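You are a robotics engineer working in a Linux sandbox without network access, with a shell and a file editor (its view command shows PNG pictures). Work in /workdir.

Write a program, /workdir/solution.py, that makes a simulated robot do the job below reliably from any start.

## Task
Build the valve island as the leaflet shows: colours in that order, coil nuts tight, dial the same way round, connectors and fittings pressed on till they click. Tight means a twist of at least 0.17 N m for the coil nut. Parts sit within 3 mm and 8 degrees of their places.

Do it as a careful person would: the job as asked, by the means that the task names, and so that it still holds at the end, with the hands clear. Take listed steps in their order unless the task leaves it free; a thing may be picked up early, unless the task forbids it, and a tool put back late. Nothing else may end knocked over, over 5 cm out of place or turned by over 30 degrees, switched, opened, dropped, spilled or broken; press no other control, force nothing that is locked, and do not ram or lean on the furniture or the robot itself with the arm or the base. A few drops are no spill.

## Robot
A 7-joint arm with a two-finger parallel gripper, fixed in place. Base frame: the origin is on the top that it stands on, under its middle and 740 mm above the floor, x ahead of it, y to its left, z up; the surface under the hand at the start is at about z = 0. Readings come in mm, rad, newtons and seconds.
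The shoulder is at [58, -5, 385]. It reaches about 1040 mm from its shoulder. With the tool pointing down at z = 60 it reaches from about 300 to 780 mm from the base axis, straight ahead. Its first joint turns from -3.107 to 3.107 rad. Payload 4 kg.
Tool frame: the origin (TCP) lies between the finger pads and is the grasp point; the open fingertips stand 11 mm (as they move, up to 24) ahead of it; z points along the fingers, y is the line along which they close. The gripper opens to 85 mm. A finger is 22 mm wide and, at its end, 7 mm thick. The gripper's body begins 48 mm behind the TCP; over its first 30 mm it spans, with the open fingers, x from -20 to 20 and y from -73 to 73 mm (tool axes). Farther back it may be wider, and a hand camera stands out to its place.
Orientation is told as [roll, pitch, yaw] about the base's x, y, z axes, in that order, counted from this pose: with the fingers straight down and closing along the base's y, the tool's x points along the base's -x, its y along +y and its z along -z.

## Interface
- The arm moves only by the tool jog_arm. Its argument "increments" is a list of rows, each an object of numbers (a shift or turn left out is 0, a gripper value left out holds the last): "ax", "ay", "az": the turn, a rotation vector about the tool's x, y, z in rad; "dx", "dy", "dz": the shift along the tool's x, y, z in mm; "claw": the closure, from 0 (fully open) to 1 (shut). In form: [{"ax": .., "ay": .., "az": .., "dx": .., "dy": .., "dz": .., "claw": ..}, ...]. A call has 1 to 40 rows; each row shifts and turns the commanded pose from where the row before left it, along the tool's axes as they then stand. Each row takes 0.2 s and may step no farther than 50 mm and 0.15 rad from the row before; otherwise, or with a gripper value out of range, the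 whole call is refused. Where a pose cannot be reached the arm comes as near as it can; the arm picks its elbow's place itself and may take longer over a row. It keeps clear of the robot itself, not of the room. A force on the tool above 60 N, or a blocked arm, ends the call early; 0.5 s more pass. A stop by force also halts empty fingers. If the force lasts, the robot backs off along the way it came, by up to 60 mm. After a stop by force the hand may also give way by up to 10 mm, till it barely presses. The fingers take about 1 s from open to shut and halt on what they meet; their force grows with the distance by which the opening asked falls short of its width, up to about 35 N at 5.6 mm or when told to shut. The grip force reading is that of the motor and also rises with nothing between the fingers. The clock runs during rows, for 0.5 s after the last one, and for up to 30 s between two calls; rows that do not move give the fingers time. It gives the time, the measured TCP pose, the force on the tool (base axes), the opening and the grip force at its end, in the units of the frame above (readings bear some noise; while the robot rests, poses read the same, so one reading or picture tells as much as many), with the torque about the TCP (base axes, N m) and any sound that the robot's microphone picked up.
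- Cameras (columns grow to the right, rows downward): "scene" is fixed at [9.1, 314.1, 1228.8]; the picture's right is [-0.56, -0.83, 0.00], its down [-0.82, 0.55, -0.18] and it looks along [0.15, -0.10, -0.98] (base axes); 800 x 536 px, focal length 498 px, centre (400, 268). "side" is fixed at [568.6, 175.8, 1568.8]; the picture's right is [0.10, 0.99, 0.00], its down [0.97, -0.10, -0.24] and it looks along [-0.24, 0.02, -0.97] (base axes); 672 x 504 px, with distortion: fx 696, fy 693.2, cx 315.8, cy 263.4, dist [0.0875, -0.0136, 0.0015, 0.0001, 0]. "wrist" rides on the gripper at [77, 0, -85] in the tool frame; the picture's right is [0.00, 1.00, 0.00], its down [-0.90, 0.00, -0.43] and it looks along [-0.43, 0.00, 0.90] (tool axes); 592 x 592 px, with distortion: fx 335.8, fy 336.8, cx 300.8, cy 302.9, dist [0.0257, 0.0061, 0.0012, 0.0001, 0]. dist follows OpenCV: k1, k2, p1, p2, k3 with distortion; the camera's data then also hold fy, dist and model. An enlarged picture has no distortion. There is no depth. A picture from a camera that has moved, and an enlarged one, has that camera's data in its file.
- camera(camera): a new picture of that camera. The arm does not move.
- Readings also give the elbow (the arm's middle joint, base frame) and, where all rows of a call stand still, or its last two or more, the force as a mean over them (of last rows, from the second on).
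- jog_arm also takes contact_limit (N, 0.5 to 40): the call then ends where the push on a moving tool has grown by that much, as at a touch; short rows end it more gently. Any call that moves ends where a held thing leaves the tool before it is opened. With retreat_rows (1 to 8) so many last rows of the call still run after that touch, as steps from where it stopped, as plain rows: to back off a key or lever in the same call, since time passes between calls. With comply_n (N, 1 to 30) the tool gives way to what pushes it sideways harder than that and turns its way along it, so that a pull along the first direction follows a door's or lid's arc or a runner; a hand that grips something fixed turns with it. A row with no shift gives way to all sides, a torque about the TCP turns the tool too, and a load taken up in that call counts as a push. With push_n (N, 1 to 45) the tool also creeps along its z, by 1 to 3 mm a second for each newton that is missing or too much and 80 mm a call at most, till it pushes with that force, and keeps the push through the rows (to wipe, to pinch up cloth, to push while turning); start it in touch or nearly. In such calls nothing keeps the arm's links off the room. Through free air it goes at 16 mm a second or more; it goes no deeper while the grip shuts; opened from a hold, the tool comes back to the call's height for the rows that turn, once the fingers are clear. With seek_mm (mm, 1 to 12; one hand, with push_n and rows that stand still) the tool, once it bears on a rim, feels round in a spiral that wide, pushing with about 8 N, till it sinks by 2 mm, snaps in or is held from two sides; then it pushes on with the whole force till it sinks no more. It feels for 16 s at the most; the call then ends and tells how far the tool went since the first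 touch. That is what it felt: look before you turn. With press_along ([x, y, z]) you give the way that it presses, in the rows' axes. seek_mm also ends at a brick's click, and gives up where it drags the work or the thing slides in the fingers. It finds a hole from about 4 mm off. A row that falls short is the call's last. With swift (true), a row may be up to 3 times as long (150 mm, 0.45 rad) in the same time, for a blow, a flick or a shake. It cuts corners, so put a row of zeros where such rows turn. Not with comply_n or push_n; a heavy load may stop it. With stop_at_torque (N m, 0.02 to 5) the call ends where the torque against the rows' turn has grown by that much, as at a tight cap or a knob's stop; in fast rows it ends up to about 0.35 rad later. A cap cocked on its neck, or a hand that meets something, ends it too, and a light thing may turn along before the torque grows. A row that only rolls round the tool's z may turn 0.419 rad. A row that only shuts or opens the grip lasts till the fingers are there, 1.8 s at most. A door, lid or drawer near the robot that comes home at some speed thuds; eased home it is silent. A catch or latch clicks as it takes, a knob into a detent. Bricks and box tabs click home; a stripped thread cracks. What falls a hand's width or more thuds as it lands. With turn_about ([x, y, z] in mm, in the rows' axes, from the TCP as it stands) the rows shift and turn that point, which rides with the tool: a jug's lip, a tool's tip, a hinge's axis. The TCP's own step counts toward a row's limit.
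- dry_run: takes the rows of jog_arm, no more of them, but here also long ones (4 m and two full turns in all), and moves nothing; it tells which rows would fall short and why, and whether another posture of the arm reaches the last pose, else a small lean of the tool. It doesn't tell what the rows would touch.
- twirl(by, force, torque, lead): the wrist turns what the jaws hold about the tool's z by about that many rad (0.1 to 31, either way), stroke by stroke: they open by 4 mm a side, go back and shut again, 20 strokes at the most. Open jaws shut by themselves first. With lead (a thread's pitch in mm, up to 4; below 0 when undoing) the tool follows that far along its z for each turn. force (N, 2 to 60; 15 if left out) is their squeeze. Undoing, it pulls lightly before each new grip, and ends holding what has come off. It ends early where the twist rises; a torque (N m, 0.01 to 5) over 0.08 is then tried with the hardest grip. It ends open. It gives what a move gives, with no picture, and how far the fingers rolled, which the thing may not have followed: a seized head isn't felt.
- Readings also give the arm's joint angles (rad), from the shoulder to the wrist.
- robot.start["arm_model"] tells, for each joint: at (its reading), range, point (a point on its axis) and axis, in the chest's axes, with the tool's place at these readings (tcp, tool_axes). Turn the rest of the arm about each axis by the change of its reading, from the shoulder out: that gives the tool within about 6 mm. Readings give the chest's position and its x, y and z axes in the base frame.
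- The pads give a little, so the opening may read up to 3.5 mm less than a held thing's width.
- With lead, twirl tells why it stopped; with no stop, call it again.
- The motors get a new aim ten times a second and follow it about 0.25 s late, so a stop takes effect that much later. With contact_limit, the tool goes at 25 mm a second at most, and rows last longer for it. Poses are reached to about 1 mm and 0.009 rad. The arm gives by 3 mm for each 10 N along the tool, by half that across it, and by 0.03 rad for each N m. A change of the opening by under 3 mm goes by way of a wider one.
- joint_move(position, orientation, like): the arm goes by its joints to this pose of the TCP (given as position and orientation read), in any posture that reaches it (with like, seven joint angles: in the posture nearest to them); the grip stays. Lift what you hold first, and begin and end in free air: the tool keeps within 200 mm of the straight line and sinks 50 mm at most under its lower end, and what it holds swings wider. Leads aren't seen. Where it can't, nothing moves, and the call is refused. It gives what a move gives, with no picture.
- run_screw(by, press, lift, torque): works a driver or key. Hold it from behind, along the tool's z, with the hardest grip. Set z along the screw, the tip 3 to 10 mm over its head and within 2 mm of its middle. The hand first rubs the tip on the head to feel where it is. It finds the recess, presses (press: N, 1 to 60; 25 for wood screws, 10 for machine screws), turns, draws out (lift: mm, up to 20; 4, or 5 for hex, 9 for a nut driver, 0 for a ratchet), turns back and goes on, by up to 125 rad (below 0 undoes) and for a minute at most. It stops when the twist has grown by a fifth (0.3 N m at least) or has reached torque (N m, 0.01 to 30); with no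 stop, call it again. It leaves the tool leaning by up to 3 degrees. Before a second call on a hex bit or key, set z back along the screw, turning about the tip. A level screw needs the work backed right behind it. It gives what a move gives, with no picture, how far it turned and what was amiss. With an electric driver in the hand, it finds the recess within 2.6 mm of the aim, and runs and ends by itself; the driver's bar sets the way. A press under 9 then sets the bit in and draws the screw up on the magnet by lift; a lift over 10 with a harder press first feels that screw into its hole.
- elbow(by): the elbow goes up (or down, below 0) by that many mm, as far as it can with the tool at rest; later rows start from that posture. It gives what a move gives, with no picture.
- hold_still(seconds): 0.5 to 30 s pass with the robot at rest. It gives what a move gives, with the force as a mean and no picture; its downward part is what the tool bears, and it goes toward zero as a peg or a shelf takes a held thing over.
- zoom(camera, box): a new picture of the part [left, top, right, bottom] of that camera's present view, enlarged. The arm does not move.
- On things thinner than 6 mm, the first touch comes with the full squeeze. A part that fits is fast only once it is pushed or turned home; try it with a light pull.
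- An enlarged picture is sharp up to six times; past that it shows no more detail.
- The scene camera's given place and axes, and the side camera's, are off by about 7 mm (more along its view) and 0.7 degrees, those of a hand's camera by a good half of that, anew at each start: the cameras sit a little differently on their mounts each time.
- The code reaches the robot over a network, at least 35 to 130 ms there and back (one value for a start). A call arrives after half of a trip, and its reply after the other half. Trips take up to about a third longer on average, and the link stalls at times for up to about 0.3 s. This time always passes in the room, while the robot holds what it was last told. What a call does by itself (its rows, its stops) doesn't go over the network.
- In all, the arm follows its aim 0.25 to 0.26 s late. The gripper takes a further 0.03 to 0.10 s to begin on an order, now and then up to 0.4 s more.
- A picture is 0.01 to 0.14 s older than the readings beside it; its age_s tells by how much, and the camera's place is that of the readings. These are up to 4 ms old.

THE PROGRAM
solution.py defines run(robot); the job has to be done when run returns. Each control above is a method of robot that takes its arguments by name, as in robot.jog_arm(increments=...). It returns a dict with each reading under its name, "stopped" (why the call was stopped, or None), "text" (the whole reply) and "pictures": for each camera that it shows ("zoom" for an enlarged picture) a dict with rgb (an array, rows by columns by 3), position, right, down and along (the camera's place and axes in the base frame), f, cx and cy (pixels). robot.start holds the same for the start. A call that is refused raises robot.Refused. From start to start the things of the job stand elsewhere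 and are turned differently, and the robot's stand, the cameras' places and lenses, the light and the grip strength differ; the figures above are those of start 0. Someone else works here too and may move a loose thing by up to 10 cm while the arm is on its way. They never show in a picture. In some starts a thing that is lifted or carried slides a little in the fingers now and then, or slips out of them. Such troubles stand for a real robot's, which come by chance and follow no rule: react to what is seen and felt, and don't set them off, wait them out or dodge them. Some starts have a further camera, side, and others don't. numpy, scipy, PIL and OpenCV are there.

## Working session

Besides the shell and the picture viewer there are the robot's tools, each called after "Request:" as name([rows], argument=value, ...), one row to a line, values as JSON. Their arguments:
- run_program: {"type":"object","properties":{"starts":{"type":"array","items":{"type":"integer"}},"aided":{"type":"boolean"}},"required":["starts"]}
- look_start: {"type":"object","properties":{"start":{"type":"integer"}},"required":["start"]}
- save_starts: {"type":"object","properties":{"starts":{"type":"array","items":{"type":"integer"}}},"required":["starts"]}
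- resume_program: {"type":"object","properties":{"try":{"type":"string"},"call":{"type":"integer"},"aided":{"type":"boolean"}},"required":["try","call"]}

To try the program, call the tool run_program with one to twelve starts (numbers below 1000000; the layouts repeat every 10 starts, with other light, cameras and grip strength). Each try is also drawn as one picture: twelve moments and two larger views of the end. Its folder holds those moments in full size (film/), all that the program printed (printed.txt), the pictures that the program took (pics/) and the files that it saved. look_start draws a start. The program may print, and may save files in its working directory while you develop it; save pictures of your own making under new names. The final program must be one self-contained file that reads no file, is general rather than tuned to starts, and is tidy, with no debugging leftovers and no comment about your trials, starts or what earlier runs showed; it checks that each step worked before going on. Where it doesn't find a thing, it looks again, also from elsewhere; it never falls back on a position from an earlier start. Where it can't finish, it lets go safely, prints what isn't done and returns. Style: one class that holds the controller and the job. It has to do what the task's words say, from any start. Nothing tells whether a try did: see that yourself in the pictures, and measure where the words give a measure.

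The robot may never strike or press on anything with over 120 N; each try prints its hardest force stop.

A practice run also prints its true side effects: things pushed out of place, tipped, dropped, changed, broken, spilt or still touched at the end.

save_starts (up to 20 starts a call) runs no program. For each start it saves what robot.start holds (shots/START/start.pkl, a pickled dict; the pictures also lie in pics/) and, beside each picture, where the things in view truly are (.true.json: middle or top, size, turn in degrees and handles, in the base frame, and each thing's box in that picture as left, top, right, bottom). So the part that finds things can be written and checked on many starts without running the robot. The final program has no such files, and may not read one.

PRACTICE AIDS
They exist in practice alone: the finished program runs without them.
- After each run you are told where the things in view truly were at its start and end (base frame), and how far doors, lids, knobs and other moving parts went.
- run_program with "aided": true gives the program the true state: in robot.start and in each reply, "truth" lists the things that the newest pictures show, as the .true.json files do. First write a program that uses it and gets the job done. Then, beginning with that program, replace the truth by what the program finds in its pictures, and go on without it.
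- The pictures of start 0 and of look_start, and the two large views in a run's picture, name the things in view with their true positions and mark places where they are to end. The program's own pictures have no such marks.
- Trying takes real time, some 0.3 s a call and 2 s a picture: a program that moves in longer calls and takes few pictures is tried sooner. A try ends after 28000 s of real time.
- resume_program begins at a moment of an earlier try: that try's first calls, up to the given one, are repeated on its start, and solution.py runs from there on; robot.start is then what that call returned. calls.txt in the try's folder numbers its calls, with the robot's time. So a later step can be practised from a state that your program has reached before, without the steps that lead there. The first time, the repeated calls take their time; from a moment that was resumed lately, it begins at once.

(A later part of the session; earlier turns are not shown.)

```bash
cd /workdir; for f in harness.py resume.py mock.py tplan.py off.py lg.sh mk.sh full.py truth.py k0.py; do echo "#### $f"; cat dev/$f; done; nproc; free -g
```

```text
#### harness.py


# ======== development harness
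import builtins, pickle, time, traceback
np.set_printoptions(precision=2, suppress=True, linewidth=220)
_log = open('log.txt', 'w')
def log(*a):
    builtins.print(*a, file=_log); _log.flush()
_view_of = view_of
_last = {}
def view_of(picture, tool, mount, screens=()):
    view = _view_of(picture, tool, mount, screens); view.raw = dict(picture, tool=tool, mount=mount); return view
def keep(view, name, **more):
    pickle.dump(dict(view.raw, **more), open(name + '.pkl', 'wb'))
def show(b, tag=''):
    l = b.reading
    log(tag, 't', l['time'], l['position'], l['orientation'], 'F', l['force'], 'T', l['ft_torque'], 'gap', l['finger_gap'], l['grasp_force'], 'q', l['joint angles'], l['stopped'] or '')
class Spy:
    def __init__(s, robot): s._r = robot; s.n = 0; s.verbose = False; s.truth = None
    def __getattr__(s, k):
        f = getattr(s._r, k)
        if k in ('start', 'Refused') or not callable(f): return f
        def call(**a):
            s.n += 1
            try: l = f(**a)
            except s._r.Refused as e:
                log('   REFUSED', s.n, k, {x: y for x, y in a.items() if x != 'increments'}, e); raise
            if k in ('camera', 'zoom'): s.truth = l.get('truth')
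            if 'position' in l:
                extra = [x for x in l['text'].split('\n') if x.split(':')[0] not in ('time', 'position', 'orientation', 'force', 'ft_torque', 'finger_gap', 'grasp_force', 'joint angles', 'elbow', 'chest position', 'chest axes', 'mean force', "joints allow a turn about the tool's z of") and not x.startswith('stopped') and x.strip()]
                opts = {x: (np.round(y, 2).tolist() if not isinstance(y, bool) else y) for x, y in a.items() if x not in ('increments', 'position', 'orientation', 'like')}
                dq = '' if 'like' not in a else f"dq {np.abs(np.array(a['like']) - l['joint angles']).max():.2f}"
                if s.verbose or l['stopped']:
                    log(f'   {s.n} {k} {len(a.get("increments", []))}', opts or '', 't', l['time'], l['position'], l['orientation'], 'F', l['force'], 'T', l['ft_torque'], 'gap', l['finger_gap'], l['grasp_force'], 'q', np.round(l['joint angles'], 2).tolist(), dq, (l['stopped'] or '')[:70], ' | '.join(extra))
            return l
        return call
def start(robot, job, verbose=True):
    spy = Spy(robot); spy.verbose = verbose
    b = ValveIslandBuilder(spy); t = time.time()
    try: job(b)
    except Exception: log(traceback.format_exc())
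    log('real seconds', round(time.time() - t), 'cpu', round(time.process_time()))
def overlay(view, part, pose, name, screens=(), text=''):
    im = np.ascontiguousarray((255 * (np.clip(np.exp(view.tone) - 6, 0, 255) / 255) ** 0.6).astype(np.uint8)[..., ::-1])
    for u in project(view, shown_edges(part, pose, view)[0]):
        cv2.circle(im, (int(round(u[0])), int(round(u[1]))), 1, (0, 255, 0), -1)
    cv2.putText(im, text, (5, 580), 0, 0.8, (0, 255, 255), 2)
    cv2.imwrite(name + '.jpg', im)
def six(T): return np.r_[T[:3, 3], np.degrees(rotvec(T))]
T0 = time.time(); _n = [0]
def note(b, view, part, pose, tag, share, thing=None):
    name = f"{b.robot.n:04}{tag}"
    pickle.dump(dict(pose=pose, tool=view.tool, mount=b.mount, gap=b.gap, kind=[k for k in PARTS if PARTS[k] is part][0], share=share, island=b.island,
                     screens=view.screens, thing=thing, truth=getattr(b.robot, 'truth', None)), open(name + '.pk', 'wb'))
    if share < 0.5: overlay(view, part, pose, name, (), f'{name} {share:.2f}')
def print(*a): builtins.print(*a); log('PRINT', *a)
#### resume.py
ARM = {'at': [-0.46688, 0.67422, -1.02695, 1.60867, 0.60772, 1.21039, 2.45603], 'range': [[-3.05433, 3.05433], [-2.19911, 2.19911], [-3.05433, 3.05433], [0.03491, 2.53073], [-3.05433, 3.05433], [-2.04204, 2.04204], [-3.05433, 3.05433]], 'point': [[60.0, 0.0, -128.3], [57.6, -4.8, 0.0], [172.0, -69.6, 164.4], [287.0, -123.8, 332.1], [435.6, 4.5, 262.1], [512.3, 67.4, 224.8], [512.2, 67.5, 57.3]], 'axis': [[0.0, 0.0, 1.0], [0.4501, 0.893, 0.0], [-0.5575, 0.281, -0.7812], [-0.3641, 0.763, 0.5342], [-0.7245, -0.5924, 0.3524], [-0.6331, 0.7741, -0.0002], [-0.0003, 0.0, 1.0]], 'slides': [False, False, False, False, False, False, False], 'tcp': [512.2, 67.5, -84.7], 'tool_axes': [[-1.0, -0.0001, -0.0003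], [-0.0001, 1.0, 0.0], [0.0003, 0.0, -1.0]]}
_init = ValveIslandBuilder.__init__
def resumed_init(self, robot):
    if 'wrist' not in robot.start.get('pictures', {}):
        robot.start['pictures'] = robot.camera(camera='wrist')['pictures']
    if 'arm_model' not in robot.start: robot.start['arm_model'] = ARM
    _init(self, robot)
ValveIslandBuilder.__init__ = resumed_init
#### mock.py
import sys,pickle,glob,time
sys.path.insert(0,'/workdir/dev')
exec(''.join(open(f'/workdir/dev/p{i}.py').read() for i in (1,2,3,4)))
from truth import truth
np.set_printoptions(precision=2, suppress=True, linewidth=220)
def six(T): return np.r_[T[:3, 3], np.degrees(rotvec(T))]
def log(*a): pass
def note(*a): pass
ISLAND_Y=[310,210,310,10,210,160,110,310,210,310]
class Mock:
    class Refused(Exception): pass
    def __init__(s,L):
        s.start=pickle.load(open(f'/workdir/shots/{L}/start.pkl','rb')); s.arm=arm_of(s.start)
        s.q=np.array(s.start['joint angles']); s.gap=85.; s.t=0; s.moves=0
        s.T=shift(*s.start['position']); s.T[:3,:3]=Rotation.from_euler('xyz',s.start['orientation']).as_matrix(); s.T=s.T@DOWN
    def read(s):
        return {'position':s.T[:3,3].tolist(),'orientation':Rotation.from_matrix((s.T@DOWN)[:3,:3]).as_euler('xyz').tolist(),'finger_gap':s.gap,'joint angles':s.q.tolist(),'stopped':None,'text':'','time':s.t,'force':[0,0,0]}
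    def joint_move(s,position,orientation,like):
        s.T=shift(*position); s.T[:3,:3]=Rotation.from_euler('xyz',orientation).as_matrix(); s.T=s.T@DOWN
        s.t+=np.abs(np.array(like)-s.q).max()/0.29+1; s.q=np.array(like); s.moves+=1; return s.read()
    def hold_still(s,seconds): s.t+=seconds; return s.read()
    def jog_arm(s,increments,**k):
        for r in increments:
            s.T=s.T@nudge([r.get(k,0) for k in ('dx','dy','dz','ax','ay','az')]); s.t+=0.2
            if 'claw' in r: s.gap=85*(1-r['claw'])
        q=solve_joints(s.arm,s.T,s.q,[0.6,0.2,1.2,0.2,1,0.2,0.4])
        if q is None: print('   !! glide unreachable')
        else: s.q=q
        return s.read()
def tool_of(p):
    T=shift(*p['tcp']); T[:3,:3]=Rotation.from_euler('xyz',p['ori']).as_matrix(); return T@DOWN
def fittings_of(L,b):
    for f in sorted(glob.glob(f'/workdir/runs/009_start2{L}/s?.pkl')):
        p=pickle.load(open(f,'rb')); T=tool_of(p)
        C=np.eye(4); C[:3]=np.column_stack([p[k] for k in ('right','down','along','position')])
        v=view_of(p,T,inv(T)@C); b.picture=lambda v=v:v
        b.robot.T=T; b.reading=b.robot.read(); b.scan()
    return b.things
def world(L):
    b=ValveIslandBuilder(Mock(L)); b.island=flat(302,ISLAND_Y[L],0)
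    leaf=pickle.load(open('/workdir/dev/leaflets.pkl','rb'))[L]
    b.leaflet=leaf
    b.fixtures=STAND+[moved(s,leaf) for s in LEAFLET_ROOM]+[moved(s,b.island) for s in MANIFOLD]
    T=b.robot.T; seen=fittings_of(L,b); b.robot.T=T; b.reading=b.robot.read()
    things=[]
    for t in truth(L):
        kind={'valve body':'body','solenoid coil':'coil','coil nut':'nut','coil connector':'connector'}.get(t['name'])
        if kind: things.append(thing_at((kind,'red' if kind=='body' else None),flat(*t['centre'][:2],np.radians(t['yaw']+90))@shift(-PARTS[kind].middle[0])))
    for t in seen:
        if t.name[0] in ('silencer','cap','gauge') and t.unlike[t.name]<3: things.append(thing_at(t.name,flat(*t.spot[:2],1.0)))
    b.things=things
    return b
#### tplan.py
exec(open('/workdir/dev/mock.py').read())
def steps_of(b):
    steps=[(("body","red"),shift(0,y,DECK)) for y in STATIONS]
    steps+=[((kind,None),shift(x,y,DECK+z)) for kind,x,z in STACK for y in STATIONS]
    steps+=[((k,None),shift(*n)) for k,n in zip(('silencer','silencer','cap','gauge'),NIPPLES)]
    return [(n,b.island@s) for n,s in steps]
def main(L):
    b=world(L); b.things=[t for t in b.things if t.spot[0]>-50]; r=b.robot
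    b.scan=lambda:None; b.check_hold=lambda:True; b.check_load=lambda:None
    b.confirm=lambda part,pose,within:pose
    b.glide(shift(z=50)@b.aim); t0=time.process_time()
    b.survey(); print(L,'survey moves',r.moves,'t',round(r.t),'cpu',round(time.process_time()-t0,1))
    def inspect(name,spot,side):
        b.look_at(spot,230); t=min(b.things,key=lambda t:norm(t.spot-spot)); return t
    def pick(thing,take,width):
        b.open_to(width+PICK_PLAY); b.travel(take@shift(z=-HOVER)); b.glide(take); b.open_to(width); print(L,'room:',thing.name[0],thing.spot[:2].round(),f'{tilt_of(take@DOWN):.2f}')
        b.forget(thing); b.load=Rec(name=thing.name,part=PARTS[thing.name[0]],width=width,held=inv(b.pose)@thing.pose); b.glide(take@shift(z=-HOVER))
    b.inspect=inspect; b.pick=pick; t0=time.process_time(); b.make_room(steps_of(b)); print(L,'made room',r.moves,round(time.process_time()-t0))
    for name,seat in steps_of(b):
        part=PARTS[name[0]]; c=[t for t in b.things if t.name==name]
        if not c: print(L,name,'none'); continue
        thing=min(c,key=lambda t:norm(t.spot-b.pose[:3,3])); t0=time.process_time(); m0=r.moves; s0=r.t; msg=''; at=thing.spot[:2].round()
        try:
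            for n in range(3):
                b.look_at(thing.spot,230); eye=(b.pose@b.mount)[:3,3]-thing.spot; slant=np.arccos(eye[2]/norm(eye))
                if slant>0.1: msg+=f' slant {slant:.2f}'
                take=b.plan_hold(part,thing,seat); width=part.width; plan=None
                if take is None:
                    plan=b.plan_move(part,thing)
                    if plan is None: raise RuntimeError('NO HOLD')
                    take,width,posture=plan; msg+=f' MOVE tilt {tilt_of(take@DOWN):.2f} w {width:.0f}'
                b.open_to(width+PICK_PLAY); b.travel(take@shift(z=-HOVER)); b.glide(take); b.open_to(width)
                b.forget(thing); b.load=Rec(name=name,part=part,width=width,held=inv(b.pose)@thing.pose); b.glide(take@shift(z=-HOVER))
                if plan is None: break
                b.set_aside(posture); thing=b.things[-1]; thing=b.things[-1]=thing_at(name,flat(*thing.pose[:2,3],yaw_of(thing.pose))); msg+=f' to {thing.spot[:2].round()}'
            if plan is not None: raise RuntimeError('STILL NO HOLD')
            if tilt_of(take@DOWN)>0.13: msg+=f' lean {tilt_of(take@DOWN):.2f}'
            goal=b.line_up(seat); b.glide(goal); q=r.q.copy()
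            b.load=None; b.open_to(part.width+LEAVE_PLAY); b.glide(shift(z=50)@b.aim)
            b.fixtures+=[moved(s,seat) for s in part.solids]
            if abs(q[6])>2.6 or q[3]>2.515: msg+=f' q {q.round(2)}'
        except RuntimeError as e:
            msg+=' FAIL '+str(e); b.load=None; b.forget(thing)
        cpu=time.process_time()-t0
        if msg or cpu>5: print(L,name[0],at,'moves',r.moves-m0,'t',round(r.t-s0),'cpu',round(cpu,1),msg,flush=True)
    print(L,'total moves',r.moves,'t',round(r.t),flush=True)
for L in map(int,sys.argv[1:]): main(L)
#### off.py
import sys,pickle,glob,time
sys.path.insert(0,'/workdir/dev')
exec(open('/workdir/dev/p1.py').read()+open('/workdir/dev/p2.py').read())
from truth import truth
np.set_printoptions(precision=2, suppress=True, linewidth=220)
def tool_of(p):
    T=shift(*p['tcp']); T[:3,:3]=Rotation.from_euler('xyz',p['ori']).as_matrix(); return T@DOWN
def load(f,mount=None):
    p=pickle.load(open(f,'rb')); T=p['tool'] if 'tool' in p else tool_of(p)
    if mount is None: mount=p.get('mount')
    if mount is None:
        C=np.eye(4); C[:3]=np.column_stack([p[k] for k in ('right','down','along','position')]); mount=inv(T)@C
    v=view_of(p,T,mount); v.p=p; return v
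def bgr(v,g=0.7): return np.ascontiguousarray((255*(np.clip(np.exp(v.tone)-6,0,255)/255)**g).astype(np.uint8)[...,::-1])
def grid(ims,cols,size,out='/tmp/m.png'):
    ims=[cv2.resize(i,(size,int(size*i.shape[0]/i.shape[1])),interpolation=cv2.INTER_AREA) for i in ims]
    while len(ims)%cols: ims.append(np.zeros_like(ims[0]))
    cv2.imwrite(out,np.vstack([np.hstack(ims[i:i+cols]) for i in range(0,len(ims),cols)]))
import re
def calibrated(run,name):
    L=open(f'{run}/log.txt').read(); m=re.search(r'calibrated \d+ \[(.*?)\] \[(.*?)\] \[(.*?)\]',L)
    p=pickle.load(open(f'{run}/{name}.pkl','rb'))
    if not m: return load(f'{run}/{name}.pkl')
    x=np.r_[np.array(m[1].split(),float),np.array(m[2].split(),float)/1000]; I=np.array(m[3].split(),float)
    v=load(f'{run}/{name}.pkl',p['mount']@nudge(x)); v.p['island']=flat(I[0],I[1],np.radians(I[5])); return v

import json,os
def pics_of(run):
    run='/workdir/runs/'+run
    calls=[int(l.split()[0]) for l in open(run+'/calls.txt') if l.split()[3] in('camera','zoom')]
    files=sorted([f for f in glob.glob(run+'/pics/*.png') if not os.path.basename(f).startswith('000_')],key=lambda f:int(os.path.basename(f).split('_')[0]))
    assert len(calls)==len(files),(len(calls),len(files))
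    return dict(zip(calls,files))
def picture_of(f):
    p=json.load(open(f[:-4]+'.json')); p['rgb']=cv2.imread(f)[...,::-1]; return p
def noted(run,name):
    k=pickle.load(open(f'/workdir/runs/{run}/{name}.pk','rb')); p=picture_of(pics_of(run)[int(name[:4])])
    v=view_of(p,k['tool'],k['mount']); v.k=k; v.part=PARTS[k['kind']]; v.fit=k['pose']
    v.screens=k.get('screens') or [moved(s,k['tool']) for s in fingers(k['gap'])+HAND_BODY[:1]]+STAND+[moved(s,k['island']) for s in MANIFOLD]
    return v
def draw(v,part=None,pose=None,text=''):
    im=bgr(v,0.6)
    if part is not None:
        for u in project(v,shown_edges(part,pose,v)[0]): cv2.circle(im,(int(round(u[0])),int(round(u[1]))),1,(0,255,0),-1)
    cv2.putText(im,text,(5,30),0,1,(0,255,255),2); return im
MOUNT0=frame([0,1,0],[-0.9,0,-0.4359],[-0.4359,0,0.9],[77,0,-85])
def raw_view(f):
    p=picture_of(f); C=frame(*[p[k] for k in ('right','down','along','position')])
    u,_,w=np.linalg.svd(C[:3,:3]); C[:3,:3]=u@w
    return view_of(p,C@inv(MOUNT0),MOUNT0)
#### lg.sh
#!/bin/bash
# lg.sh dir pattern before after : compact log view
grep -E -B${3:-5} -A${4:-5} -m${5:-1} "$2" /workdir/runs/$1/log.txt | sed -E 's/ T \[[^]]*\]//; s/ +/ /g; s/, /,/g; s/contact_limit/cl/; s/the force on the tool changed by as much as was aske/TOUCH/' | cut -c1-${W:-230}
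#### mk.sh
#!/bin/bash
cd /workdir; cat dev/p1.py dev/p2.py dev/p3.py dev/p4.py dev/harness.py "$@" > solution.py; python3 -m py_compile solution.py
#### full.py
def run(robot): start(robot, lambda b: b.build())
#### truth.py
import json,glob,numpy as np
def truth(layout):
    seen={}
    for f in glob.glob(f'/workdir/shots/{layout%10}/pics/*.true.json')+glob.glob(f'/workdir/shots/{layout%10+10}/pics/*.true.json'):
        for t in json.load(open(f))['things']:
            if not any(k[0]==t['name'] and np.hypot(k[1]-t['centre'][0],k[2]-t['centre'][1])<5 for k in seen): seen[(t['name'],*t['centre'][:2])]=t
    return list(seen.values())
#### k0.py

def known0(b):
    b.mount = np.array([[0.005139, -0.899395, -0.43718, 74.858151], [0.999987, 0.003934, 0.003564, -0.912138], [-0.00149, -0.437191, 0.899403, -82.614742], [0.0, 0.0, 0.0, 1.0]])
    b.island = np.array([[1.0, -0.000419, 0.0, 302.019203], [0.000419, 1.0, 0.0, 310.165363], [0.0, 0.0, 1.0, 0.288425], [0.0, 0.0, 0.0, 1.0]])
    b.fixtures += [box((445, 700), (-85, 345), (0, 150)), box((520, 700), (-85, 345), (0, 270))] + [moved(s, b.island) for s in MANIFOLD]
def fetch(b, name, spot, seat, rise, most_lean, tag):
    part = PARTS[name[0]]
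    b.look_at(np.array([*spot, 14.]), 230); b.scan()
    thing = min((t for t in b.things if t.name == name), key=lambda t: norm(t.spot[:2] - spot))
    v = b.close_up(thing.spot, part.radius + 12); t = time.time()
    thing.pose, share = locate(part, thing.spot, v, b.hand_solids()); log(tag, 'located', six(thing.pose), share, time.time() - t); keep(v, tag + 'a', pose=thing.pose)
    t = time.time(); take, put = b.plan_hold(part, thing, seat, rise, most_lean); hold = inv(thing.pose) @ take
    log('plan', six(take @ DOWN), six(put @ DOWN), time.time() - t)
    b.open_to(part.width + PICK_PLAY); b.travel(take @ shift(z=-HOVER)); b.rest()
    mid = carry(thing.pose, part.middle); v = b.close_up(mid, part.radius + 6)
    pose, share = fit_edges(part, thing.pose, [v], shift(*mid), (5, 5, 0, 0, 0, 0.2 * (len(part.alike) == 1)), b.hand_solids())
    log('hover', six(inv(thing.pose) @ pose), share); keep(v, tag + 'b', pose=pose); overlay(v, part, pose, tag + 'b', b.hand_solids())
    take = pose @ hold
    b.glide(take @ shift(z=-35)); b.glide(take, 5, contact_limit=6)
    b.open_to(0)
    held = inv(b.pose) @ pose
    b.things = [t for t in b.things if t is not thing]
    b.glide(take @ shift(z=-HOVER), 12)
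    b.load = carry(held, part.points)
    b.travel(shift(z=rise) @ put); b.rest()
    v = b.close_up(carry(b.pose @ held, part.middle), part.radius + 6)
    pivot = b.pose @ shift(*carry(held, part.middle))
    for spread in ((1, 0.5, 0.05, .01, .02, .01), (5, 1, 5, .02, .2, .02)):
        pose, share = fit_edges(part, b.pose @ held, [v], pivot, spread, b.hand_solids())
        log('in hand', six(inv(b.pose @ held) @ pose), share)
    keep(v, tag + 'c', pose=pose, held=held, gap=b.gap); overlay(v, part, pose, tag + 'c', b.hand_solids())
    pose, share = fit_edges(part, b.pose @ held, [v], pivot, (1, 0.5, 0.05, .01, .02, .01), b.hand_solids())
    held = inv(b.pose) @ pose
    goal = seat @ turn(z=yaw_of(inv(seat) @ pose) * (len(part.alike) > 1)) @ inv(held)
    log('goal', six(goal @ DOWN))
    return part, goal
def leave(b, part, seat, tag):
    b.open_to(part.width + LEAVE_PLAY); b.load = None
    b.glide(shift(z=50) @ b.aim, 15); b.rest()
    mid = carry(seat, part.middle); v = b.close_up(mid, part.radius + 10); scr = b.hand_solids() + b.fixtures
    pose, share = fit_edges(part, seat, [v], seat, (0.1, 0.1, 5, 0, 0, 0.1 * (len(part.alike) == 1)), scr)
    log(tag, 'seated', six(inv(seat) @ pose), share); keep(v, tag + 'd', pose=pose); overlay(v, part, pose, tag + 'd', scr)
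    b.fixtures += [moved(s, seat) for s in part.solids]
ARM = {'at': [-0.46688, 0.67422, -1.02695, 1.60867, 0.60772, 1.21039, 2.45603], 'range': [[-3.05433, 3.05433], [-2.19911, 2.19911], [-3.05433, 3.05433], [0.03491, 2.53073], [-3.05433, 3.05433], [-2.04204, 2.04204], [-3.05433, 3.05433]], 'point': [[60.0, 0.0, -128.3], [57.6, -4.8, 0.0], [172.0, -69.6, 164.4], [287.0, -123.8, 332.1], [435.6, 4.5, 262.1], [512.3, 67.4, 224.8], [512.2, 67.5, 57.3]], 'axis': [[0.0, 0.0, 1.0], [0.4501, 0.893, 0.0], [-0.5575, 0.281, -0.7812], [-0.3641, 0.763, 0.5342], [-0.7245, -0.5924, 0.3524], [-0.6331, 0.7741, -0.0002], [-0.0003, 0.0, 1.0]], 'slides': [False, False, False, False, False, False, False], 'tcp': [512.2, 67.5, -84.7], 'tool_axes': [[-1.0, -0.0001, -0.0003], [-0.0001, 1.0, 0.0], [0.0003, 0.0, -1.0]]}
2
               total        used        free      shared  buff/cache   available
Mem:               3           0           3           0           0           3
Swap:              0           0           0
```

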